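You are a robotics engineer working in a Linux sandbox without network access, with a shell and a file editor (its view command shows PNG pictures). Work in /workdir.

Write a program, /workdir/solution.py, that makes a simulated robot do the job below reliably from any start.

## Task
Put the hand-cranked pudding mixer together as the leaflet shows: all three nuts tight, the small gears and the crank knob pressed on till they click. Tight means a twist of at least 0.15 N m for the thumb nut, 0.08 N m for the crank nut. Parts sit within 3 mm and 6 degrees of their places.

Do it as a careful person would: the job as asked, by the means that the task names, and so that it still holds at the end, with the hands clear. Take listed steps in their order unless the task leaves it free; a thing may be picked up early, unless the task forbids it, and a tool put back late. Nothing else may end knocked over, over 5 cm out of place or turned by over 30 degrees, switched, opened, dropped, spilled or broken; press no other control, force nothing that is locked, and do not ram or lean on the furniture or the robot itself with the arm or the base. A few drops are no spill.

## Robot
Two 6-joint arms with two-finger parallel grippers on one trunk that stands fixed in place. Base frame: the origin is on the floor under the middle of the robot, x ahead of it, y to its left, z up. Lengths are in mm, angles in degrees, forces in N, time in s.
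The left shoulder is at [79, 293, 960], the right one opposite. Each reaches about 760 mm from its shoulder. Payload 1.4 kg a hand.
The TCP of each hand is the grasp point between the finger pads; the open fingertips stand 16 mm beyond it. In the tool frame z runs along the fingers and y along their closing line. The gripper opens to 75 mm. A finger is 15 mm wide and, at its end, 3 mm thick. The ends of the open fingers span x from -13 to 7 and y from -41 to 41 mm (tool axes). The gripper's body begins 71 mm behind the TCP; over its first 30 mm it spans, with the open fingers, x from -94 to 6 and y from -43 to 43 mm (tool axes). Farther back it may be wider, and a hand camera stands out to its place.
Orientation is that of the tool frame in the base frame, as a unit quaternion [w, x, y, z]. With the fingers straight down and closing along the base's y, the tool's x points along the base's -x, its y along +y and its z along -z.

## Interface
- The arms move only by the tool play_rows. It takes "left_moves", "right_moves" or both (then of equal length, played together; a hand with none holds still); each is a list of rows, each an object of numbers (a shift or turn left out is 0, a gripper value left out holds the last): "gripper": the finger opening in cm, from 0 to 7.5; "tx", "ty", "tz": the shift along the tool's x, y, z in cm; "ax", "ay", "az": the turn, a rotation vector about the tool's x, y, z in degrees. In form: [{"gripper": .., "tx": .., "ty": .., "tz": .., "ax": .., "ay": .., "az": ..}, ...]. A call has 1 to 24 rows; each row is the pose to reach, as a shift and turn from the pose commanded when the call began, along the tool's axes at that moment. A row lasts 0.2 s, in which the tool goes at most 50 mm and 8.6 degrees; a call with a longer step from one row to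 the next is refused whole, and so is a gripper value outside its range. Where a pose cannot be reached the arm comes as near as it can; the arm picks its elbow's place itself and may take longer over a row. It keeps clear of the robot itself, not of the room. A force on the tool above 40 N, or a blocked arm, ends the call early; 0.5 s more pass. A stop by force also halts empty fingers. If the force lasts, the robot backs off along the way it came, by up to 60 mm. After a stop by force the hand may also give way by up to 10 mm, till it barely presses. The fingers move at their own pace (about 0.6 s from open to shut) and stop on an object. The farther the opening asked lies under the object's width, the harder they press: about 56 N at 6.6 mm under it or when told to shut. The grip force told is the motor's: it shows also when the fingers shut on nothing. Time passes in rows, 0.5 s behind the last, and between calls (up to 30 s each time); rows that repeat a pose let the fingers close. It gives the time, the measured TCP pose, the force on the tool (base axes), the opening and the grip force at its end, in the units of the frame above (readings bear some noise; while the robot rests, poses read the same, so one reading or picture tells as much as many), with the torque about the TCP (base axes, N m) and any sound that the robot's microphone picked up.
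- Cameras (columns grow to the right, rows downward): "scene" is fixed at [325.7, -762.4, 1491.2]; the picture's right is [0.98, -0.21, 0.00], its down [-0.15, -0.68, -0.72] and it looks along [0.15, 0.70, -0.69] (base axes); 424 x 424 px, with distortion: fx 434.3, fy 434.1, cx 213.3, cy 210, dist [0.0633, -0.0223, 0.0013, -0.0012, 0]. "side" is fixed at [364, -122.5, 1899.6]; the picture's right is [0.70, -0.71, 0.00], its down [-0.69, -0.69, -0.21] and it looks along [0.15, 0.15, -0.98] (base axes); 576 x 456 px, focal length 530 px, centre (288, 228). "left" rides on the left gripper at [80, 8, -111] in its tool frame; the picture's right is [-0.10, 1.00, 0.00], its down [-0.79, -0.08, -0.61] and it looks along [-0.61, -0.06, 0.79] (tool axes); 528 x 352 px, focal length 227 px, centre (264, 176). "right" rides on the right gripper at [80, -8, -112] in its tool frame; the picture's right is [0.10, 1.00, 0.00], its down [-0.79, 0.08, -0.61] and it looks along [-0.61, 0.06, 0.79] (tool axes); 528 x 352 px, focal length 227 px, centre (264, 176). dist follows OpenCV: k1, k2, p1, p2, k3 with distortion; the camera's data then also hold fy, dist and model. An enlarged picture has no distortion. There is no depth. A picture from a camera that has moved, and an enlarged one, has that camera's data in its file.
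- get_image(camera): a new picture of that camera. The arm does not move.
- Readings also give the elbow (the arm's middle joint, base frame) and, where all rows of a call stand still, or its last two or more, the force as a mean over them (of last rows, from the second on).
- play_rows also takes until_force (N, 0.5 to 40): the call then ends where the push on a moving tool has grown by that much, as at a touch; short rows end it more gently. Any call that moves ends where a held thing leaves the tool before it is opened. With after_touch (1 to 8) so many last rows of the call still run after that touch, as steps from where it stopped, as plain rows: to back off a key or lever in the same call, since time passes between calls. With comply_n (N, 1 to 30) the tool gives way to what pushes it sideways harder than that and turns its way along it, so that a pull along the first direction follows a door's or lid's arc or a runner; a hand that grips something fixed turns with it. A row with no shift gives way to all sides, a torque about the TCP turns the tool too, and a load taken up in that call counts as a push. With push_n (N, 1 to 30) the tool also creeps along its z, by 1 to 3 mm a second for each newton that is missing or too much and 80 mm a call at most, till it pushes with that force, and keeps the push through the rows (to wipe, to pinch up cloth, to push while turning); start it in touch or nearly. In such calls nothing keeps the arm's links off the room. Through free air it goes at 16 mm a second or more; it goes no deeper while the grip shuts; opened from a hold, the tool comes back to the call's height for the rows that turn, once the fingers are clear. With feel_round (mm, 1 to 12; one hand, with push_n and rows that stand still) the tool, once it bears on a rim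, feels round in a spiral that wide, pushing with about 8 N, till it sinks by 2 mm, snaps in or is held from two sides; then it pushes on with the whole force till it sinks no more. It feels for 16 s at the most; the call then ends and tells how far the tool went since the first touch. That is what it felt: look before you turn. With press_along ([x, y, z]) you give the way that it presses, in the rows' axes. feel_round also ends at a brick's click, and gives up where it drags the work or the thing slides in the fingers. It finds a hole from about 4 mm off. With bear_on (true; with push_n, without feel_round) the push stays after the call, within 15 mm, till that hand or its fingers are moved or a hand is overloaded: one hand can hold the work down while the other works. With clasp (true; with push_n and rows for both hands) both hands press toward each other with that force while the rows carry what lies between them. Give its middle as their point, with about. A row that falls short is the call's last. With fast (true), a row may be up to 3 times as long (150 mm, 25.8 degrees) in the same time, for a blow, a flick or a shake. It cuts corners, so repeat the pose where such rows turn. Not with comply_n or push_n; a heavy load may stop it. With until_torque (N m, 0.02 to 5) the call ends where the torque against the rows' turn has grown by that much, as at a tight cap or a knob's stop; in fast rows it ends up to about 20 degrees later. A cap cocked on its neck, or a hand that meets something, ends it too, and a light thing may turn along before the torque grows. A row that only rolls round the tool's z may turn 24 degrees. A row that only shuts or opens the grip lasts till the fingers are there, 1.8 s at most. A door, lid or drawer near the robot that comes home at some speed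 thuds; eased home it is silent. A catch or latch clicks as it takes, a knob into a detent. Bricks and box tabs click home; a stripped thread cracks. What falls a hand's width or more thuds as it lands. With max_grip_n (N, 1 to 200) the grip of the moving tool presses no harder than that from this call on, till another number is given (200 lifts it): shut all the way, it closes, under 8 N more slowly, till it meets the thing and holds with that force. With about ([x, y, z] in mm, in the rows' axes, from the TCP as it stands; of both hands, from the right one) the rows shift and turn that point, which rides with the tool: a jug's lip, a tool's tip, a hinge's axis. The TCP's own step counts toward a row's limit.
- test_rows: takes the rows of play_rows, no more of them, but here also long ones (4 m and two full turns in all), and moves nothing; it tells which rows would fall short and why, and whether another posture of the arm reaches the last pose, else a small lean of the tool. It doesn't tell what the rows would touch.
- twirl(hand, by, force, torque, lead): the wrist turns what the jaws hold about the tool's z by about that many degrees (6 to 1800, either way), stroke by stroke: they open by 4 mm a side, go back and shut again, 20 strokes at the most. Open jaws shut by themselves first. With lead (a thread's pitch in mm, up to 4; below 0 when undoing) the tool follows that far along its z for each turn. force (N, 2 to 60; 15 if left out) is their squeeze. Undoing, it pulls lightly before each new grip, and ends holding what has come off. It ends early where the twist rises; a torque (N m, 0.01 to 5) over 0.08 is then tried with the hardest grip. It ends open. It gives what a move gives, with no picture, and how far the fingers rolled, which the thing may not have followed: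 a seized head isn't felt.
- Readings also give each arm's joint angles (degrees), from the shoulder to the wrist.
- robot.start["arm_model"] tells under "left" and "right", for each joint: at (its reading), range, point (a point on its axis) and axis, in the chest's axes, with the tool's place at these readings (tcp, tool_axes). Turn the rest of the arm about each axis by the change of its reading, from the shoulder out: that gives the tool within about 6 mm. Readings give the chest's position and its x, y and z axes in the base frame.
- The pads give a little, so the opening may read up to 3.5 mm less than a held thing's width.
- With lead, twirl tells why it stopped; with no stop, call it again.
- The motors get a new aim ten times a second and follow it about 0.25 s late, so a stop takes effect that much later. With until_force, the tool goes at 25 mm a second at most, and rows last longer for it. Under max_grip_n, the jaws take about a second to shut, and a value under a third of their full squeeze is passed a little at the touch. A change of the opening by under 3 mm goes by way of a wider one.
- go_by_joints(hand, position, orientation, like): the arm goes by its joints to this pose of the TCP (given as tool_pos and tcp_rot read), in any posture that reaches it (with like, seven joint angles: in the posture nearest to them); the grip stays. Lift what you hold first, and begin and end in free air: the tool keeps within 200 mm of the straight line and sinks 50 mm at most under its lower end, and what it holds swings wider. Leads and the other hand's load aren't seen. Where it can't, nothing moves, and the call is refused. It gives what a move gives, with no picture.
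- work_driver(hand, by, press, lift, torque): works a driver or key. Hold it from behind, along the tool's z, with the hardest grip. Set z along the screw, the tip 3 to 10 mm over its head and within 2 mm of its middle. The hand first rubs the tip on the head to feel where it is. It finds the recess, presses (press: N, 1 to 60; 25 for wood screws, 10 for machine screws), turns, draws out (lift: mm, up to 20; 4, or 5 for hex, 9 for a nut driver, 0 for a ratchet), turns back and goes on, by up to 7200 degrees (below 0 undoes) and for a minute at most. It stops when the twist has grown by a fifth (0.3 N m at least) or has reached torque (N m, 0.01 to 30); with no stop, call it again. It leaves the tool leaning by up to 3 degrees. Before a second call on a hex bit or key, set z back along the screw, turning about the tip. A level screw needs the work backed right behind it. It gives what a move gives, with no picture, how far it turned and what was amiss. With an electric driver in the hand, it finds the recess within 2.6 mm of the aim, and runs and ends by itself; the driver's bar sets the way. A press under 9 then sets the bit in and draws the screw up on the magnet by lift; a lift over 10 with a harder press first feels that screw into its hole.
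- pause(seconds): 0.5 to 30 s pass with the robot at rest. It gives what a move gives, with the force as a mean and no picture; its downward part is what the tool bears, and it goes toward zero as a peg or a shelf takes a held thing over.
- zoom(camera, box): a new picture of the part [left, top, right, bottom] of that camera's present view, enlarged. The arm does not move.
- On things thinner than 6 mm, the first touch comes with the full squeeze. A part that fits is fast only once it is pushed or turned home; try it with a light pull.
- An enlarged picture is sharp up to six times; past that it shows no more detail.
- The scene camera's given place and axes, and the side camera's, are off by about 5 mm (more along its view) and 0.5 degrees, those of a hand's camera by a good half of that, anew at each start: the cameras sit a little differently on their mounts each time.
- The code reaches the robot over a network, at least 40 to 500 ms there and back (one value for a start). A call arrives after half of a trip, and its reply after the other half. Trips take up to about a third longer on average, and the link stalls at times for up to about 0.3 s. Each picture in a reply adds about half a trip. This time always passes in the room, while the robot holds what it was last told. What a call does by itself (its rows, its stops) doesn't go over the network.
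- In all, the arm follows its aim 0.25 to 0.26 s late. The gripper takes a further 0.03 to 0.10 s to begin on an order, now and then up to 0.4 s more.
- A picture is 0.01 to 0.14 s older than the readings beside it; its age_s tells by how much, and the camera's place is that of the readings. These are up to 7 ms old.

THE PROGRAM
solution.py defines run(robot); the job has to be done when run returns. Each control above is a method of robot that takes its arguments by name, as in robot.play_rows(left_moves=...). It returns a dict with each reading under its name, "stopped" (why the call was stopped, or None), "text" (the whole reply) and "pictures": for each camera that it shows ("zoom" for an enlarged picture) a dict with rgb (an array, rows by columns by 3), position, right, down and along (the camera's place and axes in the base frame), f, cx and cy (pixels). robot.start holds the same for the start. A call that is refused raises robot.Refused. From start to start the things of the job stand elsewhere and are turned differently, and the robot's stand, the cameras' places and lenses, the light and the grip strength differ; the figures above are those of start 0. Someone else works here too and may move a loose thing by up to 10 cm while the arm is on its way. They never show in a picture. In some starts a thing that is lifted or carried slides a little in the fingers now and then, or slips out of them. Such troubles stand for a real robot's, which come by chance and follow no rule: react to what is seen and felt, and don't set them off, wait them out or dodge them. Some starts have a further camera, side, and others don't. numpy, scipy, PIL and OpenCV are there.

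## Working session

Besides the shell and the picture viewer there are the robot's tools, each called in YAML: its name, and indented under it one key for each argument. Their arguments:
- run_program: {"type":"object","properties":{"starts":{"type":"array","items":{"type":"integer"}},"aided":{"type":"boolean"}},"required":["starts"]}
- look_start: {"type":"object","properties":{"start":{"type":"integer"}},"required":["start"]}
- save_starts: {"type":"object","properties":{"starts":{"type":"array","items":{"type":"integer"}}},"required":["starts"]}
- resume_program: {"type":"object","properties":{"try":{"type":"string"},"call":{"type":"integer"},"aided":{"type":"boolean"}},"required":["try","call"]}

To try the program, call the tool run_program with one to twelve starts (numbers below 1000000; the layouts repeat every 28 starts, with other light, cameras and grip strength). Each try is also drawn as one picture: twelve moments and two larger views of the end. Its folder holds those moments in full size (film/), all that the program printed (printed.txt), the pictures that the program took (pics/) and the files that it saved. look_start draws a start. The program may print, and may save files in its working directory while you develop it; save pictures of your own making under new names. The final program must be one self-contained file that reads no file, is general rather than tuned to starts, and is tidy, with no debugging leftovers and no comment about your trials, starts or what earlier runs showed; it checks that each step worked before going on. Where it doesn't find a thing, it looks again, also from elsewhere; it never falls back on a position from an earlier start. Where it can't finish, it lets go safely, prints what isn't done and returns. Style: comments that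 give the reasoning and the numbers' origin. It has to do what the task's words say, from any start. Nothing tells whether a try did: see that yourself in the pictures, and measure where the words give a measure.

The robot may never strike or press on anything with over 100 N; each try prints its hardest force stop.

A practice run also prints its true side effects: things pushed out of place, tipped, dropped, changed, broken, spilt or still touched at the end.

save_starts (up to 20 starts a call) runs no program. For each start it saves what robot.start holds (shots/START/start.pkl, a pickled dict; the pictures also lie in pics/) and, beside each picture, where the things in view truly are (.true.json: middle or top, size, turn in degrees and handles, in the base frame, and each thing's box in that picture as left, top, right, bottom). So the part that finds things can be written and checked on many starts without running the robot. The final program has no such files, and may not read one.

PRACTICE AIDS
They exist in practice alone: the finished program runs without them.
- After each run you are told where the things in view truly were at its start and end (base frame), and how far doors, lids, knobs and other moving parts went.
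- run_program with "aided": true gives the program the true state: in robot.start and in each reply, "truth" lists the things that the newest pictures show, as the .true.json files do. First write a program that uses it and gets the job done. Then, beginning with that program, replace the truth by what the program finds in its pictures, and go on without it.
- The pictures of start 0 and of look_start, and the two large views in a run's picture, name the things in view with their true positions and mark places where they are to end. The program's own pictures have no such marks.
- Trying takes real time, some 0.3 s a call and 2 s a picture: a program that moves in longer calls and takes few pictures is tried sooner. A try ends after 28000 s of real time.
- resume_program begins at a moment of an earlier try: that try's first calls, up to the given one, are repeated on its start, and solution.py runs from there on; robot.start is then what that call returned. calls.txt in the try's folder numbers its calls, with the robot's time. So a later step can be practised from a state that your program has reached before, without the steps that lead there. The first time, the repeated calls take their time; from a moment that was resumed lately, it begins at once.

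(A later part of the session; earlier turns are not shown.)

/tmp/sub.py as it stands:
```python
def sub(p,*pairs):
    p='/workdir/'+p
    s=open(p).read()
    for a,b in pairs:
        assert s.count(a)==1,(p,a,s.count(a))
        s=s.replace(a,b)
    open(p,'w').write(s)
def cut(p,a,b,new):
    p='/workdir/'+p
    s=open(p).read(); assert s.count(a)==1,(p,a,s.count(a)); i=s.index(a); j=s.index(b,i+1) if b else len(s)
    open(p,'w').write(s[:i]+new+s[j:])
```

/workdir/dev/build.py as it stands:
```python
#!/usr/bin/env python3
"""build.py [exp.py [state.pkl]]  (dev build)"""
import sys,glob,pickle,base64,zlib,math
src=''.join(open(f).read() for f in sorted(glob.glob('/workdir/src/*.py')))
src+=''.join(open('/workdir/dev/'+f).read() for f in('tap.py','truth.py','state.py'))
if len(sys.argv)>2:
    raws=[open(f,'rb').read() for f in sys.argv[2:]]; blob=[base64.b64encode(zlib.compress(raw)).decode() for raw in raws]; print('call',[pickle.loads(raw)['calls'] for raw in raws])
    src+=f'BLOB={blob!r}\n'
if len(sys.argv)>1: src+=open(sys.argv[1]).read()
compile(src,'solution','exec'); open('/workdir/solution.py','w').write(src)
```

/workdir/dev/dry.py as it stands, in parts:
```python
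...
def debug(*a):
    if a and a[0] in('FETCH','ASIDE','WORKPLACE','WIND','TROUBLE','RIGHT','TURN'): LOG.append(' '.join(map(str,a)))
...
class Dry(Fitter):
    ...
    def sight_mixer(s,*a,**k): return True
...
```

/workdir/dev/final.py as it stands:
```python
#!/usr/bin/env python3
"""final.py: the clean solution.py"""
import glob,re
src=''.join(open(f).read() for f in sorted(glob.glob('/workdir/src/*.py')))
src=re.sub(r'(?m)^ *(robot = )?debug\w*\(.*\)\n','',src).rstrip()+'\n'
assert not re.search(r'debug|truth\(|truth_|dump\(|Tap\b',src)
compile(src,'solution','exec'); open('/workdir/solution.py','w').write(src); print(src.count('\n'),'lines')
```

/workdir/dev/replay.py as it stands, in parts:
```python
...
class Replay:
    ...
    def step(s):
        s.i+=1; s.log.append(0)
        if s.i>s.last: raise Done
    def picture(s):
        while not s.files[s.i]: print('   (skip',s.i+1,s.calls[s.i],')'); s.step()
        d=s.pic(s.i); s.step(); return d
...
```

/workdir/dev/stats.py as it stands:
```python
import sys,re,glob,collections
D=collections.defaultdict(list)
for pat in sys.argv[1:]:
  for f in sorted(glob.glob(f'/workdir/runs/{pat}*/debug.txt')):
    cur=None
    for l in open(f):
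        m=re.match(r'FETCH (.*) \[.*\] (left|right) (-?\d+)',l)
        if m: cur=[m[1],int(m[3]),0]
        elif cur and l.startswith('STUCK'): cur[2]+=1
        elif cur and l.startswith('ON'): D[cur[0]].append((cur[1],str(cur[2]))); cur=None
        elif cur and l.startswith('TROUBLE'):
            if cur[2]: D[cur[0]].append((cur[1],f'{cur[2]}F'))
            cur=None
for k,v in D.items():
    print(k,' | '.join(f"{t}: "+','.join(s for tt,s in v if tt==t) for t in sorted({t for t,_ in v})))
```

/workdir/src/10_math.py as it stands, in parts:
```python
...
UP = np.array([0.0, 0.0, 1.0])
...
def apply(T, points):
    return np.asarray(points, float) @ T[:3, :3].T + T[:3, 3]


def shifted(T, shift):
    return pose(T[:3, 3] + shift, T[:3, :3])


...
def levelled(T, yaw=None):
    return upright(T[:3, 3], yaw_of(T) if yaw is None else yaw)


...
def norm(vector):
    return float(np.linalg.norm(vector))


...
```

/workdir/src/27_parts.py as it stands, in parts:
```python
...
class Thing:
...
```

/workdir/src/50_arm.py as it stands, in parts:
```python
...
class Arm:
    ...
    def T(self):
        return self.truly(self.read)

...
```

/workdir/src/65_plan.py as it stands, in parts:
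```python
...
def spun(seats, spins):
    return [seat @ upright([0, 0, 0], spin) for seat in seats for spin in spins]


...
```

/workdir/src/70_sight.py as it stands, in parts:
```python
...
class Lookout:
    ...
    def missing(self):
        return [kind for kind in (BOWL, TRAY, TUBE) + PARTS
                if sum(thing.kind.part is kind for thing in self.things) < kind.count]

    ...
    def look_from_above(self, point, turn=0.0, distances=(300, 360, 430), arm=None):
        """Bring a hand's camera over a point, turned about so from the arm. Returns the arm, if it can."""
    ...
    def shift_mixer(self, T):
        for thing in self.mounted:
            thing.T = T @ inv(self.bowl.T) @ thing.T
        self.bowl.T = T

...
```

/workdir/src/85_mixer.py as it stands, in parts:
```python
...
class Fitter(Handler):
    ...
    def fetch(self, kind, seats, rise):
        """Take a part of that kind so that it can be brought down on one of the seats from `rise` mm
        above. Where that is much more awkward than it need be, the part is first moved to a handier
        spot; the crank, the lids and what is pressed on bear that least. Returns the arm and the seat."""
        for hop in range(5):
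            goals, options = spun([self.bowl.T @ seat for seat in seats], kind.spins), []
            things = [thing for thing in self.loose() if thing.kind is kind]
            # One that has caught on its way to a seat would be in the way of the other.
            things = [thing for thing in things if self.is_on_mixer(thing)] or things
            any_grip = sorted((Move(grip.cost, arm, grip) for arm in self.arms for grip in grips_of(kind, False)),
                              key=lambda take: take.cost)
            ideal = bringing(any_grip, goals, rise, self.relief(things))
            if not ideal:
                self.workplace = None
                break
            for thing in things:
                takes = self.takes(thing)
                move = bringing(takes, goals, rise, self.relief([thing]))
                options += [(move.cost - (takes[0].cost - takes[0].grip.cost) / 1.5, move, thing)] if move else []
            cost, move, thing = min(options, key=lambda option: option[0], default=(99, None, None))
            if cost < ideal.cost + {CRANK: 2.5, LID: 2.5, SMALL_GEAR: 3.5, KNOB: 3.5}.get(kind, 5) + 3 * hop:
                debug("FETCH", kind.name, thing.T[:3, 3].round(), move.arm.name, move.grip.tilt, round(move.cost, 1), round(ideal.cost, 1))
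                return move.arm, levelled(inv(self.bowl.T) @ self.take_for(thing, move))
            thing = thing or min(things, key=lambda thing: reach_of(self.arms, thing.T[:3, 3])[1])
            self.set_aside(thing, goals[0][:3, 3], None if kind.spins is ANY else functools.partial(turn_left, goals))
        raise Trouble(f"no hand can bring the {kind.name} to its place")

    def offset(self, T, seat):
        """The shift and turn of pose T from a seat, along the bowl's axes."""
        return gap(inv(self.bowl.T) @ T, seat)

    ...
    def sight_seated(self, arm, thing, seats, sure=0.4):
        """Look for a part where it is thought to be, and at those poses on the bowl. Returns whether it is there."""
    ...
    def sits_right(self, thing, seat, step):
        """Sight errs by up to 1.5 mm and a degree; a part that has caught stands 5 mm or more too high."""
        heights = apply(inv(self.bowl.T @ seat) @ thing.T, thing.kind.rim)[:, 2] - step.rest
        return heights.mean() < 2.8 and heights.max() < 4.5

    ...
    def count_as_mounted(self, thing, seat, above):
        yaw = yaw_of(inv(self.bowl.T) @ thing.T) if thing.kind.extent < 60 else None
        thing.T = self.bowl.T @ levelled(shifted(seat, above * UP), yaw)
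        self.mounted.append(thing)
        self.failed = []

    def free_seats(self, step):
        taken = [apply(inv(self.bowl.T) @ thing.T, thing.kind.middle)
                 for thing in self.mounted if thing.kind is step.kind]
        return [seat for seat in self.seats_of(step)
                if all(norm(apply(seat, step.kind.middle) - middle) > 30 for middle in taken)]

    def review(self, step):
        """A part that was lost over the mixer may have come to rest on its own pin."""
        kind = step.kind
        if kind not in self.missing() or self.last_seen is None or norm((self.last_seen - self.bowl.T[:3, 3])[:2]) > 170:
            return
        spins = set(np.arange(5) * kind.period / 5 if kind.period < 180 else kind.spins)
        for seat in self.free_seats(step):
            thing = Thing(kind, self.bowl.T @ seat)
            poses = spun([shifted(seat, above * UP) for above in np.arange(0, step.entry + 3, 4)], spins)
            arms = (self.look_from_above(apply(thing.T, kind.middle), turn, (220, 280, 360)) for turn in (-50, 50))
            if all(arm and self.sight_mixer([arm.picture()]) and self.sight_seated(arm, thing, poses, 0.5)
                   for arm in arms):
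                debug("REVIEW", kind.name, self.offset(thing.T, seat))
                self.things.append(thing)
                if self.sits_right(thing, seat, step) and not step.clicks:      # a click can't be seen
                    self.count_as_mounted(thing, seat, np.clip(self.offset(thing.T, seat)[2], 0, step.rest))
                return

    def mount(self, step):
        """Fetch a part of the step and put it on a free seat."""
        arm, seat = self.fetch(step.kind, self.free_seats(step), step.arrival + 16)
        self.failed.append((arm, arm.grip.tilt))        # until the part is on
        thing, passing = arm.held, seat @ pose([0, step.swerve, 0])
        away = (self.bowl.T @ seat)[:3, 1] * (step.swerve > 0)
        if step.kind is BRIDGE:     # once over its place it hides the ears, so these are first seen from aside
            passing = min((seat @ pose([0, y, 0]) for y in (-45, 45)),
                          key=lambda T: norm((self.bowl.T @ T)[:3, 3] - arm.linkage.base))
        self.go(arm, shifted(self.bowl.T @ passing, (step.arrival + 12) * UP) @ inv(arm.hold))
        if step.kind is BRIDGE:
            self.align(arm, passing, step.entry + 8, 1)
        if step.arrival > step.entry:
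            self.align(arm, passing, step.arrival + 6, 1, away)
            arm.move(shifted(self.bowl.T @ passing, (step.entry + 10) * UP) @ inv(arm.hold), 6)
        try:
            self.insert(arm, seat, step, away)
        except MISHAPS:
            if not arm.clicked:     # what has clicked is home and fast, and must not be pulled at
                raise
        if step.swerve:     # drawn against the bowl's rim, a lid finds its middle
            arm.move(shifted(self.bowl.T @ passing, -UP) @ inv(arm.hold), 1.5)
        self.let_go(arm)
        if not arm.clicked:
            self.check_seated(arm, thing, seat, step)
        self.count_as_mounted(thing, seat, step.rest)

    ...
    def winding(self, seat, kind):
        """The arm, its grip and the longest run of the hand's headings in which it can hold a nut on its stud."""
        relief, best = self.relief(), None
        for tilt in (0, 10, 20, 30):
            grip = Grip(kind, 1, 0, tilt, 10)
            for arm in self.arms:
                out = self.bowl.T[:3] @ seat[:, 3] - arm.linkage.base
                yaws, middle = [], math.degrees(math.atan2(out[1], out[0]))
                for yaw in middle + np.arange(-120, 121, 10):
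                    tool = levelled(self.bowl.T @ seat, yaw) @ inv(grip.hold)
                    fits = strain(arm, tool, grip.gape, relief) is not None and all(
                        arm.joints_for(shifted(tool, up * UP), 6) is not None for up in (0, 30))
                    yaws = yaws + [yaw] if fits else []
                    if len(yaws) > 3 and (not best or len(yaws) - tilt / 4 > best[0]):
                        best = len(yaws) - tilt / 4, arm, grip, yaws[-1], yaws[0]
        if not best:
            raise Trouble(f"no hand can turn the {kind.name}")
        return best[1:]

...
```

View /workdir/runs/046_start24/film.png

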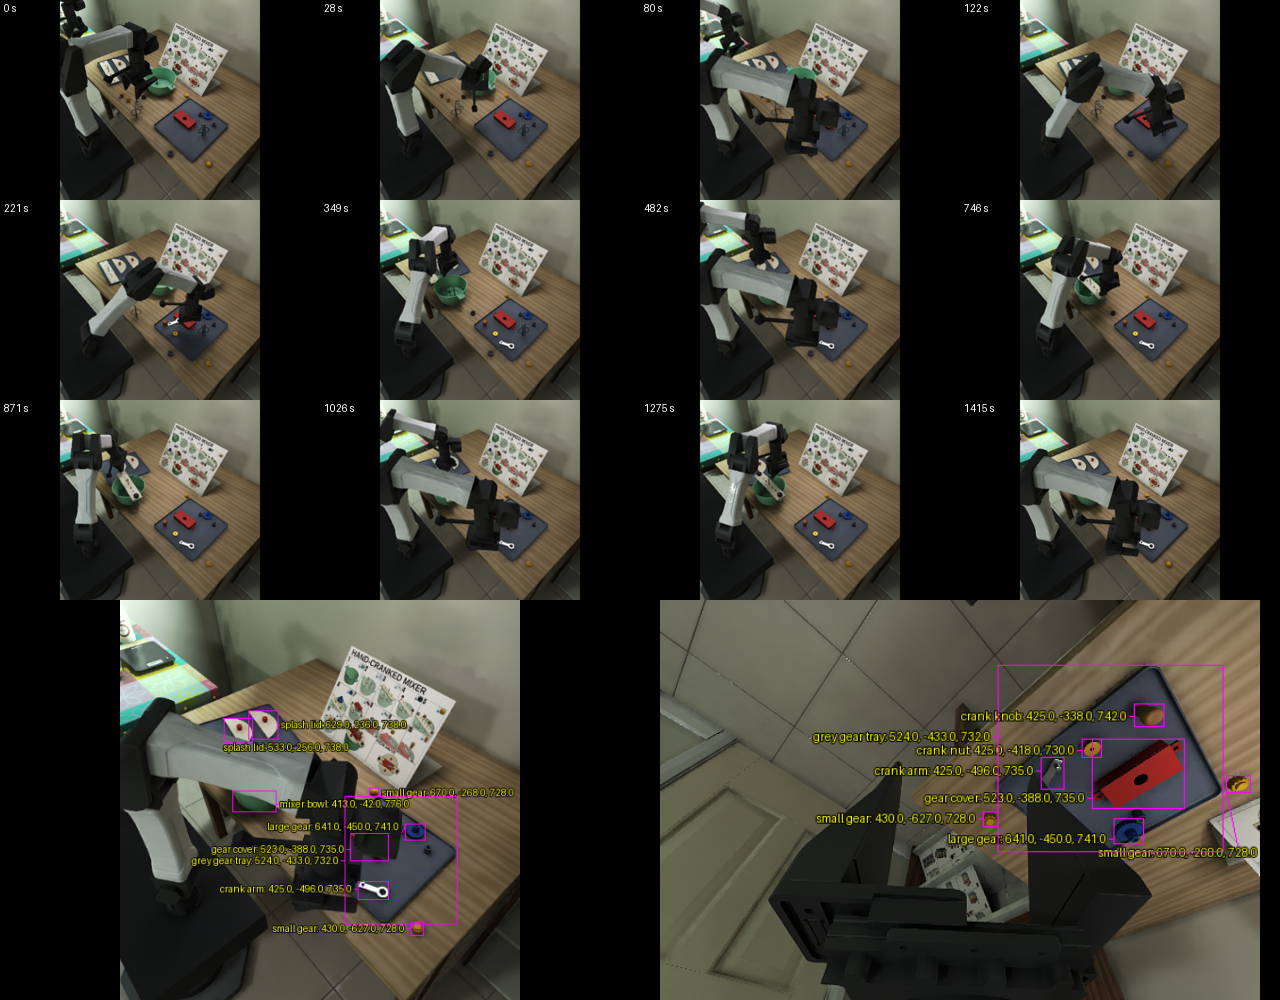

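```bash
cd /workdir; cat > /tmp/e4.py <<'EOF'
exec(open('/tmp/sub.py').read())
cut('src/85_mixer.py','    def review(self','    def mount(self','''    def review(self, step):
        """A part that was lost over the mixer may have come to rest on its own pin."""
        def is_seen(turn):
            arm = self.look_from_above(apply(thing.T, kind.middle), turn, (220, 280, 360))
            if arm:
                self.sight_mixer([arm.picture()])
            return arm and self.sight_seated(arm, thing, poses, 0.5)

        kind = step.kind
        if kind not in self.missing() or self.last_seen is None or norm((self.last_seen - self.bowl.T[:3, 3])[:2]) > 170:
            return
        spins = set(np.arange(5) * kind.period / 5 if kind.period < 180 else kind.spins)
        for seat in self.free_seats(step):
            thing = Thing(kind, self.bowl.T @ seat)
            poses = spun([shifted(seat, above * UP) for above in np.arange(0, step.entry + 3, 4)], spins)
            if is_seen(-50) and is_seen(50):
                debug("REVIEW", kind.name, self.offset(thing.T, seat))
                self.things.append(thing)
                if self.sits_right(thing, seat, step) and not step.clicks:      # a click can't be seen
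                    self.count_as_mounted(thing, seat, np.clip(self.offset(thing.T, seat)[2], 0, step.rest))
                return

''')
sub('src/85_mixer.py',
('''        if kind not in self.missing() or self.last_seen is None or norm((self.last_seen - self.bowl.T[:3, 3])[:2]) > 170:
            return
''','''        was_near = self.last_seen is not None and norm((self.last_seen - self.bowl.T[:3, 3])[:2]) < 170
        if not was_near or kind not in self.missing():
            return
'''),
('''        for hop in range(5):
''','''        self.shift_mixer(levelled(self.bowl.T))     # any lean that was seen is the arm's error in that posture
        for hop in range(5):
'''),
('''        relief, best = self.relief(), None
        for tilt in (0, 10, 20, 30):
''','''        self.shift_mixer(levelled(self.bowl.T))
        relief, best = self.relief(), None
        for tilt in (0, 10, 20, 30):
'''))
EOF
python3 /tmp/e4.py; python3 dev/final.py; python3 dev/lint.py; python3 dev/build.py; export OMP_NUM_THREADS=1; (timeout 60 python3 dev/dry.py 24 25 > /tmp/d0.txt 2>&1 &  timeout 60 python3 dev/dry.py 20 21 > /tmp/d1.txt 2>&1; wait); cat /tmp/d0.txt /tmp/d1.txt; grep -n "def levelled" -A5 src/10_math.py
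```

```text
2974 lines
unused globals ['run']
unused attrs set()
unused total in add
24 ok asides 6 rows 2463 24 s
     WORKPLACE 5.0 [ 601. -100.  720.] [421. -70. 720.] -79 ['crank arm', 'thumb nut', 'crank nut', 'crank knob']
25 ok asides 4 rows 2420 25 s
     WORKPLACE 3.8 [605.   8. 720.] [395.  68. 720.] -108 ['small gear', 'small gear', 'crank nut']
20 ok asides 4 rows 2245 30 s
     WORKPLACE 4.3 [551. 239. 720.] [421. 194. 720.] -90 ['crank knob']
21 ok asides 6 rows 2563 26 s
     WORKPLACE 5.2 [584.  40. 720.] [434. 130. 720.] -120 ['large gear', 'crank nut']
70:def levelled(T, yaw=None):
71-    return upright(T[:3, 3], yaw_of(T) if yaw is None else yaw)
72-
73-
74-def settled(T):
75-    """Pose T made level, unless it leans by more than a fit errs."""
```

run_program:
  starts: [56,57,58,59,61,62,64,65]

```text
start 56: the program ran to its end; ended at 1799 s after 1206 calls; force stops 0; side effects: none; picture: runs/047_start56/film.png
truly, at the start (base frame, mm): mixer bowl middle [646.0, 94.0, 776.0], turned -92.0 degrees; wire beater middle [671.0, -197.0, 776.0], turned -117.0 degrees; wire beater middle [458.0, -96.0, 776.0], turned 52.0 degrees; gear bridge middle [445.0, 408.0, 751.0], turned -85.0 degrees; large gear middle [659.0, -105.0, 741.0], turned 22.0 degrees; gear cover middle [532.0, -217.0, 735.0], turned 47.0 degrees; crank arm middle [508.0, -391.0, 731.0], turned 119.0 degrees; splash lid middle [539.0, 448.0, 738.0], turned -85.0 degrees; splash lid middle [637.0, 457.0, 738.0], turned -85.0 degrees; small gear middle [419.0, 126.0, 728.0], turned 82.0 degrees; small gear middle [491.0, 91.0, 728.0], turned 157.0 degrees; thumb nut middle [404.0, -22.0, 727.0], turned 54.0 degrees; thumb nut middle [740.0, -190.0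, 727.0], turned 170.0 degrees; crank nut middle [462.0, 227.0, 726.0], turned -29.0 degrees; crank knob middle [513.0, 164.0, 738.0], turned -24.0 degrees; grey lid tray middle [550.0, 417.0, 726.0], turned -85.0 degrees
truly, at the end (base frame, mm): mixer bowl middle [472.0, 160.0, 776.0], turned -120.0 degrees; wire beater middle [490.0, 192.0, 779.0], turned -89.0 degrees; wire beater middle [454.0, 129.0, 779.0], turned 76.0 degrees; gear bridge middle [472.0, 160.0, 837.0], turned -119.0 degrees; large gear middle [472.0, 160.0, 835.0], turned 62.0 degrees; gear cover middle [472.0, 161.0, 829.0], turned 61.0 degrees; crank arm middle [483.0, 182.0, 854.0], turned 61.0 degrees; splash lid middle [414.0, 190.0, 818.0], turned 62.0 degrees; splash lid middle [528.0, 128.0, 818.0], turned -121.0 degrees; small gear middle [454.0, 129.0, 827.0], turned -74.0 degrees; small gear middle [490.0, 192.0, 827.0], turned -44.0 degrees; thumb nut middle [417.0, 64.0, 825.0], turned 49.0 degrees; thumb nut middle [527.0, 257.0, 825.0], turned -99.0 degrees; crank nut middle [472.0, 160.0, 860.0], turned -75.0 degrees; crank knob middle [496.0, 205.0, 868.0], turned 160.0 degrees; grey lid tray middle [550.0, 417.0, 726.0], turned -85.0 degrees
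The mixer is put together.

start 57: the program ran to its end; ended at 1782 s after 1034 calls; force stops 0; side effects: none; picture: runs/047_start57/film.png
truly, at the start (base frame, mm): mixer bowl middle [583.0, 82.0, 776.0], turned 90.0 degrees; wire beater middle [629.0, -239.0, 776.0], turned -36.0 degrees; wire beater middle [574.0, -316.0, 776.0], turned 151.0 degrees; gear bridge middle [434.0, 408.0, 751.0], turned -100.0 degrees; large gear middle [693.0, -168.0, 737.0], turned 94.0 degrees; gear cover middle [417.0, 118.0, 731.0], turned -75.0 degrees; crank arm middle [444.0, -357.0, 731.0], turned -16.0 degrees; splash lid middle [535.0, 422.0, 738.0], turned -100.0 degrees; splash lid middle [632.0, 405.0, 738.0], turned -100.0 degrees; small gear middle [330.0, -124.0, 728.0], turned 159.0 degrees; small gear middle [320.0, -234.0, 728.0], turned 134.0 degrees; thumb nut middle [513.0, -349.0, 727.0], turned -177.0 degrees; thumb nut middle [457.0, -88.0, 731.0], turned -13.0 degrees; crank nut middle [336.0, 192.0, 726.0], turned 10.0 degrees; crank knob middle [563.0, 266.0, 742.0], turned 1.0 degrees; grey lid tray middle [537.0, 389.0, 726.0], turned -100.0 degrees
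truly, at the end (base frame, mm): mixer bowl middle [426.0, 52.0, 776.0], turned 68.0 degrees; wire beater middle [440.0, 85.0, 779.0], turned -7.0 degrees; wire beater middle [413.0, 18.0, 779.0], turned -172.0 degrees; gear bridge middle [426.0, 52.0, 837.0], turned -112.0 degrees; large gear middle [426.0, 51.0, 835.0], turned 126.0 degrees; gear cover middle [426.0, 52.0, 829.0], turned -112.0 degrees; crank arm middle [417.0, 29.0, 853.0], turned -114.0 degrees; splash lid middle [368.0, 77.0, 818.0], turned 68.0 degrees; splash lid middle [487.0, 26.0, 818.0], turned -113.0 degrees; small gear middle [440.0, 85.0, 827.0], turned 8.0 degrees; small gear middle [413.0, 18.0, 827.0], turned 67.0 degrees; thumb nut middle [385.0, -51.0, 825.0], turned -75.0 degrees; thumb nut middle [468.0, 154.0, 825.0], turned -94.0 degrees; crank nut middle [426.0, 52.0, 860.0], turned -35.0 degrees; crank knob middle [406.0, 5.0, 868.0], turned -36.0 degrees; grey lid tray middle [537.0, 389.0, 726.0], turned -100.0 degrees
The mixer is put together.

start 58: the program ran to its end; ended at 1867 s after 1169 calls; force stops 0; side effects: none; picture: runs/047_start58/film.png
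truly, at the start (base frame, mm): mixer bowl middle [549.0, 99.0, 776.0], turned -90.0 degrees; wire beater middle [616.0, -82.0, 772.0], turned -59.0 degrees; wire beater middle [322.0, -326.0, 776.0], turned -131.0 degrees; gear bridge middle [382.0, 428.0, 751.0], turned -85.0 degrees; large gear middle [673.0, -215.0, 737.0], turned -26.0 degrees; gear cover middle [442.0, -217.0, 735.0], turned 117.0 degrees; crank arm middle [591.0, -408.0, 731.0], turned -11.0 degrees; splash lid middle [476.0, 469.0, 738.0], turned -85.0 degrees; splash lid middle [574.0, 477.0, 738.0], turned -85.0 degrees; small gear middle [280.0, -150.0, 728.0], turned 27.0 degrees; small gear middle [375.0, 66.0, 728.0], turned -178.0 degrees; thumb nut middle [570.0, -307.0, 731.0], turned -76.0 degrees; thumb nut middle [308.0, -41.0, 727.0], turned 119.0 degrees; crank nut middle [304.0, 227.0, 726.0], turned 118.0 degrees; crank knob middle [383.0, 146.0, 738.0], turned -130.0 degrees; grey gear tray middle [448.0, -196.0, 732.0], turned -90.0 degrees
truly, at the end (base frame, mm): mixer bowl middle [433.0, 53.0, 776.0], turned -104.0 degrees; wire beater middle [442.0, 88.0, 779.0], turned -41.0 degrees; wire beater middle [424.0, 18.0, 779.0], turned 166.0 degrees; gear bridge middle [433.0, 53.0, 837.0], turned -104.0 degrees; large gear middle [433.0, 53.0, 835.0], turned 19.0 degrees; gear cover middle [433.0, 53.0, 829.0], turned -104.0 degrees; crank arm middle [439.0, 76.0, 853.0], turned 76.0 degrees; splash lid middle [373.0, 70.0, 818.0], turned 76.0 degrees; splash lid middle [497.0, 37.0, 818.0], turned -104.0 degrees; small gear middle [442.0, 88.0, 827.0], turned -58.0 degrees; small gear middle [424.0, 18.0, 827.0], turned 165.0 degrees; thumb nut middle [460.0,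 161.0, 825.0], turned -8.0 degrees; thumb nut middle [406.0, -55.0, 825.0], turned 31.0 degrees; crank nut middle [433.0, 53.0, 860.0], turned -169.0 degrees; crank knob middle [445.0, 102.0, 868.0], turned -143.0 degrees; grey lid tray middle [487.0, 437.0, 726.0], turned -85.0 degrees
Trying again: the thumb nut is not where it was.
The mixer is put together.

start 59: the program ran to its end; ended at 1546 s after 1038 calls; force stops 0; side effects: none; picture: runs/047_start59/film.png
truly, at the start (base frame, mm): mixer bowl middle [560.0, 86.0, 776.0], turned -92.0 degrees; wire beater middle [307.0, -221.0, 776.0], turned 36.0 degrees; wire beater middle [607.0, -302.0, 772.0], turned 27.0 degrees; gear bridge middle [351.0, 406.0, 751.0], turned -92.0 degrees; large gear middle [375.0, -8.0, 737.0], turned 115.0 degrees; gear cover middle [465.0, -148.0, 735.0], turned 84.0 degrees; crank arm middle [454.0, -262.0, 735.0], turned 175.0 degrees; splash lid middle [449.0, 435.0, 738.0], turned -92.0 degrees; splash lid middle [547.0, 433.0, 738.0], turned -92.0 degrees; small gear middle [286.0, -7.0, 728.0], turned 125.0 degrees; small gear middle [357.0, 172.0, 728.0], turned 10.0 degrees; thumb nut middle [495.0, -353.0, 727.0], turned 65.0 degrees; thumb nut middle [567.0, -99.0, 731.0], turned 117.0 degrees; crank nut middle [351.0, 93.0, 726.0], turned -70.0 degrees; crank knob middle [415.0, 80.0, 738.0], turned -162.0 degrees; grey lid tray middle [456.0, 403.0, 726.0], turned -92.0 degrees
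truly, at the end (base frame, mm): mixer bowl middle [431.0, 49.0, 776.0], turned -98.0 degrees; wire beater middle [426.0, 13.0, 779.0], turned 53.0 degrees; wire beater middle [436.0, 85.0, 779.0], turned 68.0 degrees; gear bridge middle [430.0, 48.0, 837.0], turned -98.0 degrees; large gear middle [430.0, 48.0, 835.0], turned 82.0 degrees; gear cover middle [430.0, 48.0, 829.0], turned 82.0 degrees; crank arm middle [427.0, 24.0, 854.0], turned -97.0 degrees; splash lid middle [367.0, 58.0, 818.0], turned 82.0 degrees; splash lid middle [495.0, 38.0, 818.0], turned -98.0 degrees; small gear middle [426.0, 13.0, 827.0], turned 158.0 degrees; small gear middle [436.0, 85.0, 827.0], turned -23.0 degrees; thumb nut middle [416.0, -61.0, 825.0], turned 167.0 degrees; thumb nut middle [445.0, 159.0, 825.0], turned 117.0 degrees; crank nut middle [430.0, 48.0, 860.0], turned -11.0 degrees; crank knob middle [424.0, -3.0, 868.0], turned 41.0 degrees; grey lid tray middle [456.0, 403.0, 726.0], turned -92.0 degrees
The mixer is put together.

start 61: the program ran to its end; ended at 1800 s after 1088 calls; force stops 0; side effects: none; picture: runs/047_start61/film.png
truly, at the start (base frame, mm): mixer bowl middle [540.0, 208.0, 776.0], turned -90.0 degrees; wire beater middle [625.0, -167.0, 772.0], turned 39.0 degrees; wire beater middle [537.0, -288.0, 772.0], turned -15.0 degrees; gear bridge middle [312.0, 511.0, 751.0], turned -90.0 degrees; large gear middle [386.0, 232.0, 737.0], turned 88.0 degrees; gear cover middle [448.0, -51.0, 735.0], turned -90.0 degrees; crank arm middle [446.0, -261.0, 731.0], turned 159.0 degrees; splash lid middle [409.0, 542.0, 738.0], turned -90.0 degrees; splash lid middle [507.0, 542.0, 738.0], turned -90.0 degrees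; small gear middle [383.0, -58.0, 732.0], turned 97.0 degrees; small gear middle [400.0, 105.0, 728.0], turned 94.0 degrees; thumb nut middle [360.0, -204.0, 731.0], turned -86.0 degrees; thumb nut middle [300.0, 173.0, 727.0], turned 173.0 degrees; crank nut middle [551.0, 402.0, 730.0], turned 166.0 degrees; crank knob middle [400.0, 288.0, 738.0], turned 33.0 degrees; grey gear tray middle [448.0, -96.0, 732.0], turned -90.0 degrees
truly, at the end (base frame, mm): mixer bowl middle [431.0, 126.0, 776.0], turned -126.0 degrees; wire beater middle [452.0, 155.0, 779.0], turned 99.0 degrees; wire beater middle [410.0, 97.0, 779.0], turned 24.0 degrees; gear bridge middle [430.0, 127.0, 837.0], turned -126.0 degrees; large gear middle [431.0, 126.0, 835.0], turned 113.0 degrees; gear cover middle [431.0, 126.0, 829.0], turned -126.0 degrees; crank arm middle [417.0, 107.0, 853.0], turned -125.0 degrees; splash lid middle [378.0, 161.0, 818.0], turned 55.0 degrees; splash lid middle [485.0, 90.0, 818.0], turned -125.0 degrees; small gear middle [452.0, 155.0, 827.0], turned -141.0 degrees; small gear middle [410.0, 97.0, 827.0], turned 84.0 degrees; thumb nut middle [366.0, 36.0, 825.0], turned -49.0 degrees; thumb nut middle [496.0, 216.0, 825.0], turned -137.0 degrees; crank nut middle [430.0, 127.0, 860.0], turned 126.0 degrees; crank knob middle [401.0, 85.0, 868.0], turned -17.0 degrees; grey lid tray middle [417.0, 510.0, 726.0], turned -90.0 degrees
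Trying again: the thumb nut is not where it was.
Trying again: the left arm can't reach [ 464. -264.  737.].
The mixer is put together.

start 62: the program ran to its end; ended at 2087 s after 1211 calls; force stops 0; side effects: none; picture: runs/047_start62/film.png
truly, at the start (base frame, mm): mixer bowl middle [606.0, 5.0, 776.0], turned -91.0 degrees; wire beater middle [431.0, -142.0, 772.0], turned -117.0 degrees; wire beater middle [767.0, -191.0, 772.0], turned 80.0 degrees; gear bridge middle [413.0, 309.0, 751.0], turned -91.0 degrees; large gear middle [399.0, -33.0, 737.0], turned 155.0 degrees; gear cover middle [549.0, -288.0, 735.0], turned -108.0 degrees; crank arm middle [431.0, -340.0, 735.0], turned 85.0 degrees; splash lid middle [510.0, 340.0, 738.0], turned -91.0 degrees; splash lid middle [608.0, 339.0, 738.0], turned -91.0 degrees; small gear middle [450.0, 102.0, 728.0], turned 128.0 degrees; small gear middle [638.0, -459.0, 728.0], turned -74.0 degrees; thumb nut middle [459.0, -523.0, 727.0], turned -163.0 degrees; thumb nut middle [361.0, -293.0, 727.0], turned 175.0 degrees; crank nut middle [734.0, 184.0, 726.0], turned -149.0 degrees; crank knob middle [705.0, 246.0, 738.0], turned 49.0 degrees; grey gear tray middle [548.0, -296.0, 732.0], turned -90.0 degrees
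truly, at the end (base frame, mm): mixer bowl middle [468.0, 62.0, 776.0], turned -112.0 degrees; wire beater middle [455.0, 29.0, 779.0], turned -97.0 degrees; wire beater middle [482.0, 95.0, 779.0], turned 128.0 degrees; gear bridge middle [468.0, 62.0, 837.0], turned -112.0 degrees; large gear middle [468.0, 62.0, 835.0], turned 4.0 degrees; gear cover middle [467.0, 62.0, 829.0], turned -113.0 degrees; crank arm middle [477.0, 84.0, 854.0], turned 68.0 degrees; splash lid middle [409.0, 87.0, 818.0], turned 67.0 degrees; splash lid middle [528.0, 36.0, 818.0], turned -114.0 degrees; small gear middle [482.0, 95.0, 827.0], turned 128.0 degrees; small gear middle [455.0, 29.0, 827.0], turned -173.0 degrees; thumb nut middle [510.0, 165.0, 825.0], turned -104.0 degrees; thumb nut middle [426.0, -41.0, 825.0], turned 144.0 degrees; crank nut middle [468.0, 62.0, 860.0], turned -151.0 degrees; crank knob middle [487.0, 109.0, 868.0], turned 28.0 degrees; grey lid tray middle [518.0, 308.0, 726.0], turned -91.0 degrees
Trying again: the large gear is not where it was.
Trying again: the left arm can't reach [466.  59. 877.].
Trying again: there is no place to put the bridge.
The mixer is put together.

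start 64: the program ran to its end; ended at 2029 s after 1138 calls; force stops 0; side effects: none; picture: runs/047_start64/film.png
truly, at the start (base frame, mm): mixer bowl middle [548.0, 44.0, 776.0], turned -90.0 degrees; wire beater middle [690.0, -293.0, 772.0], turned 150.0 degrees; wire beater middle [284.0, -270.0, 772.0], turned -146.0 degrees; gear bridge middle [339.0, 329.0, 751.0], turned -86.0 degrees; large gear middle [646.0, -195.0, 737.0], turned 177.0 degrees; gear cover middle [443.0, -297.0, 735.0], turned 83.0 degrees; crank arm middle [453.0, -410.0, 731.0], turned 171.0 degrees; splash lid middle [434.0, 368.0, 738.0], turned -86.0 degrees; splash lid middle [532.0, 376.0, 738.0], turned -86.0 degrees; small gear middle [619.0, -261.0, 728.0], turned 17.0 degrees; small gear middle [375.0, -368.0, 732.0], turned 88.0 degrees; thumb nut middle [302.0, -4.0, 727.0], turned 70.0 degrees; thumb nut middle [361.0, -438.0, 727.0], turned 99.0 degrees; crank nut middle [324.0, 53.0, 726.0], turned 33.0 degrees; crank knob middle [400.0, -43.0, 738.0], turned -13.0 degrees; grey gear tray middle [448.0, -246.0, 732.0], turned -90.0 degrees
truly, at the end (base frame, mm): mixer bowl middle [420.0, 74.0, 776.0], turned -118.0 degrees; wire beater middle [436.0, 106.0, 779.0], turned -178.0 degrees; wire beater middle [403.0, 42.0, 779.0], turned -148.0 degrees; gear bridge middle [420.0, 74.0, 837.0], turned -118.0 degrees; large gear middle [420.0, 73.0, 835.0], turned -177.0 degrees; gear cover middle [419.0, 74.0, 829.0], turned 62.0 degrees; crank arm middle [409.0, 52.0, 854.0], turned -117.0 degrees; splash lid middle [478.0, 45.0, 818.0], turned -116.0 degrees; splash lid middle [362.0, 104.0, 818.0], turned 63.0 degrees; small gear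 middle [436.0, 106.0, 827.0], turned -133.0 degrees; small gear middle [403.0, 42.0, 827.0], turned -133.0 degrees; thumb nut middle [472.0, 172.0, 825.0], turned 40.0 degrees; thumb nut middle [368.0, -24.0, 825.0], turned 142.0 degrees; crank nut middle [420.0, 74.0, 860.0], turned 26.0 degrees; crank knob middle [397.0, 28.0, 868.0], turned 97.0 degrees; grey lid tray middle [444.0, 337.0, 726.0], turned -86.0 degrees
Trying again: the crank knob is not where it was.
The mixer is put together.

start 65: the program ran to its end; ended at 1676 s after 1067 calls; force stops 0; side effects: none; picture: runs/047_start65/film.png
truly, at the start (base frame, mm): mixer bowl middle [548.0, 144.0, 776.0], turned -90.0 degrees; wire beater middle [278.0, -175.0, 772.0], turned -96.0 degrees; wire beater middle [602.0, -286.0, 772.0], turned 134.0 degrees; gear bridge middle [323.0, 428.0, 751.0], turned -85.0 degrees; large gear middle [326.0, 154.0, 737.0], turned -65.0 degrees; gear cover middle [443.0, -131.0, 735.0], turned -93.0 degrees; crank arm middle [382.0, 73.0, 731.0], turned 13.0 degrees; splash lid middle [418.0, 467.0, 738.0], turned -85.0 degrees; splash lid middle [515.0, 476.0, 738.0], turned -85.0 degrees; small gear middle [321.0, 16.0, 728.0], turned -173.0 degrees; small gear middle [388.0, -312.0, 728.0], turned -46.0 degrees; thumb nut middle [375.0, -110.0, 731.0], turned 51.0 degrees; thumb nut middle [503.0, -332.0, 727.0], turned 124.0 degrees; crank nut middle [413.0, 232.0, 726.0], turned -13.0 degrees; crank knob middle [654.0, 333.0, 738.0], turned -17.0 degrees; grey gear tray middle [448.0, -146.0, 732.0], turned -90.0 degrees
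truly, at the end (base frame, mm): mixer bowl middle [442.0, 73.0, 776.0], turned -111.0 degrees; wire beater middle [455.0, 107.0, 779.0], turned 128.0 degrees; wire beater middle [430.0, 40.0, 779.0], turned 174.0 degrees; gear bridge middle [441.0, 73.0, 837.0], turned -111.0 degrees; large gear middle [442.0, 73.0, 835.0], turned -112.0 degrees; gear cover middle [441.0, 73.0, 829.0], turned -111.0 degrees; crank arm middle [451.0, 95.0, 854.0], turned 68.0 degrees; splash lid middle [503.0, 49.0, 818.0], turned -111.0 degrees; splash lid middle [382.0, 96.0, 818.0], turned 69.0 degrees; small gear middle [455.0, 107.0, 827.0], turned -21.0 degrees; small gear middle [430.0, 40.0, 827.0], turned -37.0 degrees; thumb nut middle [482.0, 177.0, 825.0], turned 164.0 degrees; thumb nut middle [403.0, -30.0, 825.0], turned 160.0 degrees; crank nut middle [441.0, 73.0, 860.0], turned 171.0 degrees; crank knob middle [461.0, 119.0, 868.0], turned -37.0 degrees; grey lid tray middle [428.0, 436.0, 726.0], turned -85.0 degrees
Trying again: the large gear is not where it was.
The mixer is put together.
```

```bash
cd /workdir; python3 dev/stats.py 047 | cut -c1-220; for s in 61 62; do f=runs/047_start$s/debug.txt; for n in $(grep -n "TROUBLE" $f | cut -d: -f1); do echo "--- $s $n"; sed -n "$((n-14)),$((n+8))p" $f | cut -c1-190; done; done
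```

```text
beater 0: 0,0 | 20: 0,0,0,0,0,0 | 30: 0,0,0,0,0 | 38: 0 | 45: 0 | 50: 0
bridge 0: 0,0,0,0,0,1F,0,0 | 10: 0
thumb nut 0: 0,0,0,0,0,0,0,1,1,0,0 | 38: 0,0 | 45: 0,0,0
small gear 0: 1,0,1,0,0,0,0,0,0,2,0,0,0,2 | 20: 0,0
large gear 0: 0,0,1,1 | 30: 1 | 38: 0 | 45: 7,1
cover 0: 0 | 20: 0,0 | 30: 3,1,1,3 | 45: 0
crank arm 0: 0,0,0 | 20: 0,0,0 | 30: 0 | 45: 0
crank nut 0: 0,0,0,0,0,0 | 10: 0,0
crank knob 0: 0,0,0,0,0,0 | 30: 0 | 45: 0
splash lid 0: 0,1,0,0,1,0,0,1,0,0,0 | 10: 0,0,0 | 20: 0,0
--- 61 156
mixer 0 0.72 [-0.36 -0.3  -0.15 -0.   -0.02 -0.  ] 720.7 False
  at [ 0.08  0.51 14.97  0.02 -0.04  0.26] F [-2.4  1.2 -2.1] true None
held 0.79 [-0.    0.02 -0.02  0.   -0.03  0.  ] 7.2
mixer 0 0.75 [-0.13  0.19  0.23  0.09  0.06  0.  ] 720.9 False
  at [-0.06  0.16  4.76 -0.26 -0.03  0.23] F [ 0.7  0.  -0.7] true None
held 0.79 [-0.06  0.03 -0.01 -0.02 -0.13 -0.  ] 7.2
mixer 0 0.75 [ 0.15  0.04 -0.89 -0.03  0.03  0.  ] 720.0 False
  at [-0.26  0.21  0.   -0.33 -0.16  0.19] F [0.7 0.2 7.8] true None
ON bridge 0
mixer 0 0.71 [ 0.18 -0.02  1.41 -0.05 -0.12  0.  ] 721.4 False
SEATED bridge 0.81 [-0.08  0.74  0.06 -0.43 -0.06 -0.02] true None
== STATE bridge0 call 280 t 654
FETCH thumb nut [ 355. -203.  724.] right 0 0.3 0.0
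look thumb nut 0.02 [ 8.97  1.   -0.01  0.08  0.    7.79]
TROUBLE the thumb nut is not where it was
== STATE trouble1 call 284 t 662
   truth: 
mixer 12 0.76 [ 1.22  1.23 -1.31 -0.13 -0.23  0.27] 720.1 True
examine thumb nut [ 429. -181.  724.] 0.65
EXAMINED thumb nut 7 0.65 None
== STATE surveyed call 304 t 695
FETCH thumb nut [ 431. -182.  727.] right 0 0.1 0.0
look thumb nut 0.81 [-0.67 -0.87 -3.67  2.52  6.65  1.91]
--- 61 466
  at [ 0.76  0.34  7.88  0.02 -0.15 -0.06] F [0.5 0.5 1. ] true None
held 0.78 [-0.06  0.01  0.05 -0.01 -0.03  0.03] 58.3
mixer 0 0.51 [-0.14 -0.4  -0.36 -0.17  0.09  0.08] 719.6 True
mixer 12 0.51 [-0.14 -0.4  -0.36 -0.17  0.09  0.07] 719.6 True
  at [ 0.09 -0.07  0.03  0.06 -0.28 -0.17] F [-0.2 -1.2  0.2] true None
ON cover 1
mixer 0 0.49 [ 0.54  0.45  1.2  -0.09 -0.01  0.14] 720.7 True
mixer 12 0.49 [ 0.54  0.45  1.2  -0.09 -0.01  0.15] 720.7 True
SEATED cover 0.77 [ 0.24  0.45 -0.41  0.25 -0.43 -0.11] true None
== STATE cover0 call 753 t 1784
mixer 12 0.71 [-0.94  1.65 -0.83  0.27 -0.02  0.31] 719.9 True
bearer 0.74 [ 0.21  0.37  0.22  0.22  0.11 -0.56]
ASIDE crank arm [ 465. -269.  720.] left 50 0 12.9 [440. 429. 724.] -157
look crank arm 0.68 [ 5.21 -2.53 -0.13 -0.08 -0.22  1.7 ]
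TROUBLE the left arm can't reach [ 464. -264.  737.]
== STATE trouble2 call 762 t 1813
   truth: 
mixer 12 0.71 [-0.3  -0.94  0.71 -0.14 -0.02 -0.06] 720.6 True
mixer 12 0.71 [-0.55 -0.15 -0.44  0.05  0.08 -0.03] 720.2 True
bearer 0.74 [ 0.18  0.38  0.4   0.03  0.05 -0.11]
ASIDE crank arm [ 470. -272.  720.] left 53 0 19.2 [342. 462. 724.] -95
look crank arm 0.68 [ 0.05 -0.06  0.13 -0.19 -0.13  0.01]
down [ 0.49  1.29 -0.24 -0.03  0.08  0.16]
--- 62 44
  seen crank knob 0.71 [706. 245. 720.] 0 
  seen holder tube 0.7 [ 636. -288.  724.] 0 
  seen thumb nut 0.7 [ 455. -524.  720.] 8 
  seen holder tube 0.69 [ 634. -380.  724.] 0 
  seen crank nut 0.66 [731. 185. 720.] 0 
  seen small gear 0.65 [ 636. -462.  720.] 16 
  seen small gear 0.65 [449. 102. 720.] -22 
EDGE 0 0 3.14 346.2208478644054 0.73
EDGE 0 1 1.23 -606.3653567051896 0.34
EDGE 1 1 2.04 592.4402229202544 1.4
== STATE surveyed call 115 t 446
WORKPLACE 8.9 [604.   5. 720.] [454.  65. 720.] 74 ['large gear', 'small gear']
ASIDE large gear [397. -33. 720.] left 0 0 1.3 [400. 520. 720.] 35
look large gear 0.02 [10.53 -7.84  0.2  -0.16  0.   -0.05]
TROUBLE the large gear is not where it was
== STATE trouble1 call 119 t 467
   truth: 
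mixer 12 0.77 [-0.32 -1.24  0.85 -0.03 -0.11 -0.1 ] 720.9 True
examine large gear [465.  11. 720.] 0.7
EXAMINED large gear 0 0.7 None
== STATE surveyed call 140 t 503
WORKPLACE 8.9 [603.   4. 721.] [453.  64. 721.] 74 ['small gear', 'large gear']
ASIDE small gear [449. 102. 720.] left 0 0 1.5 [400. 520. 720.] -22
--- 62 168
mixer 12 0.72 [-1.16 -1.54  0.62  0.2   0.18 -0.  ] 720.9 False
align [ 0.83  1.45 -0.14 -0.39  0.11 -0.15] [-0.06  0.93 -1.81  0.33 -0.37 -0.03]
held 0.71 [ 0.02 -0.03  0.03  0.08 -0.01  0.  ] 7.0
mixer 0 0.76 [ 0.81  0.36  0.83 -0.03 -0.07 -0.  ] 721.7 False
align [-1.63 -2.51 -1.63 -0.16  0.34 -0.04] [-0.6   0.43 -2.68  0.23 -0.2  -0.13]
held 0.71 [-0.58  0.09 -0.09 -0.13 -0.89 -0.08] 7.0
mixer 0 0.74 [ 0.32  1.28 -1.79  0.05  0.04 -0.  ] 720.0 False
mixer 12 0.74 [ 0.32  1.28 -1.79  0.05  0.04 -0.  ] 720.0 False
  at [-2.36 -0.98 22.   -0.78 -0.43  0.13] F [ 3.9 -1.4  6.7] true None
held 0.71 [-0.83  0.01 -0.09  0.18 -1.15 -1.92] 7.0
mixer 0 0.7 [-1.14  1.39  0.26  0.07  0.05 -0.  ] 720.2 False
  at [-5.41 -9.23 21.7  -2.59 -0.64  1.79] F [ 5.7 -3.5  5.4] true None
WIGGLE False
STUCK 0 [0. 0.] [-2.36 -0.98]
TROUBLE the left arm can't reach [466.  59. 877.]
== STATE trouble2 call 319 t 734
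   truth: 
held 0.69 [ 0.18 -0.17  0.01  0.38  0.29 -0.26] 7.0
TROUBLE there is no place to put the bridge
== STATE trouble3 call 324 t 741
   truth: 
mixer 12 0.55 [ 1.68 -1.8   0.61 -0.2  -0.34 -0.21] 720.8 True
mixer 0 0.4 [-0.59  0.05 -0.36  0.03  0.12  0.41] 720.5 True
--- 62 172
align [-1.63 -2.51 -1.63 -0.16  0.34 -0.04] [-0.6   0.43 -2.68  0.23 -0.2  -0.13]
held 0.71 [-0.58  0.09 -0.09 -0.13 -0.89 -0.08] 7.0
mixer 0 0.74 [ 0.32  1.28 -1.79  0.05  0.04 -0.  ] 720.0 False
mixer 12 0.74 [ 0.32  1.28 -1.79  0.05  0.04 -0.  ] 720.0 False
  at [-2.36 -0.98 22.   -0.78 -0.43  0.13] F [ 3.9 -1.4  6.7] true None
held 0.71 [-0.83  0.01 -0.09  0.18 -1.15 -1.92] 7.0
mixer 0 0.7 [-1.14  1.39  0.26  0.07  0.05 -0.  ] 720.2 False
  at [-5.41 -9.23 21.7  -2.59 -0.64  1.79] F [ 5.7 -3.5  5.4] true None
WIGGLE False
STUCK 0 [0. 0.] [-2.36 -0.98]
TROUBLE the left arm can't reach [466.  59. 877.]
== STATE trouble2 call 319 t 734
   truth: 
held 0.69 [ 0.18 -0.17  0.01  0.38  0.29 -0.26] 7.0
TROUBLE there is no place to put the bridge
== STATE trouble3 call 324 t 741
   truth: 
mixer 12 0.55 [ 1.68 -1.8   0.61 -0.2  -0.34 -0.21] 720.8 True
mixer 0 0.4 [-0.59  0.05 -0.36  0.03  0.12  0.41] 720.5 True
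mixer 12 0.41 [-0.59  0.03 -0.37  0.01  0.12  3.81] 720.5 True
SEATED bridge 0.74 [  -1.32   -0.59   23.6     0.67    0.16 -178.51] true None
mixer 0 0.35 [ 1.29  1.24  0.77  0.06  0.15 -0.03] 721.2 True
mixer 12 0.35 [ 1.28  1.24  0.76  0.06  0.15 -0.03] 721.2 True
```

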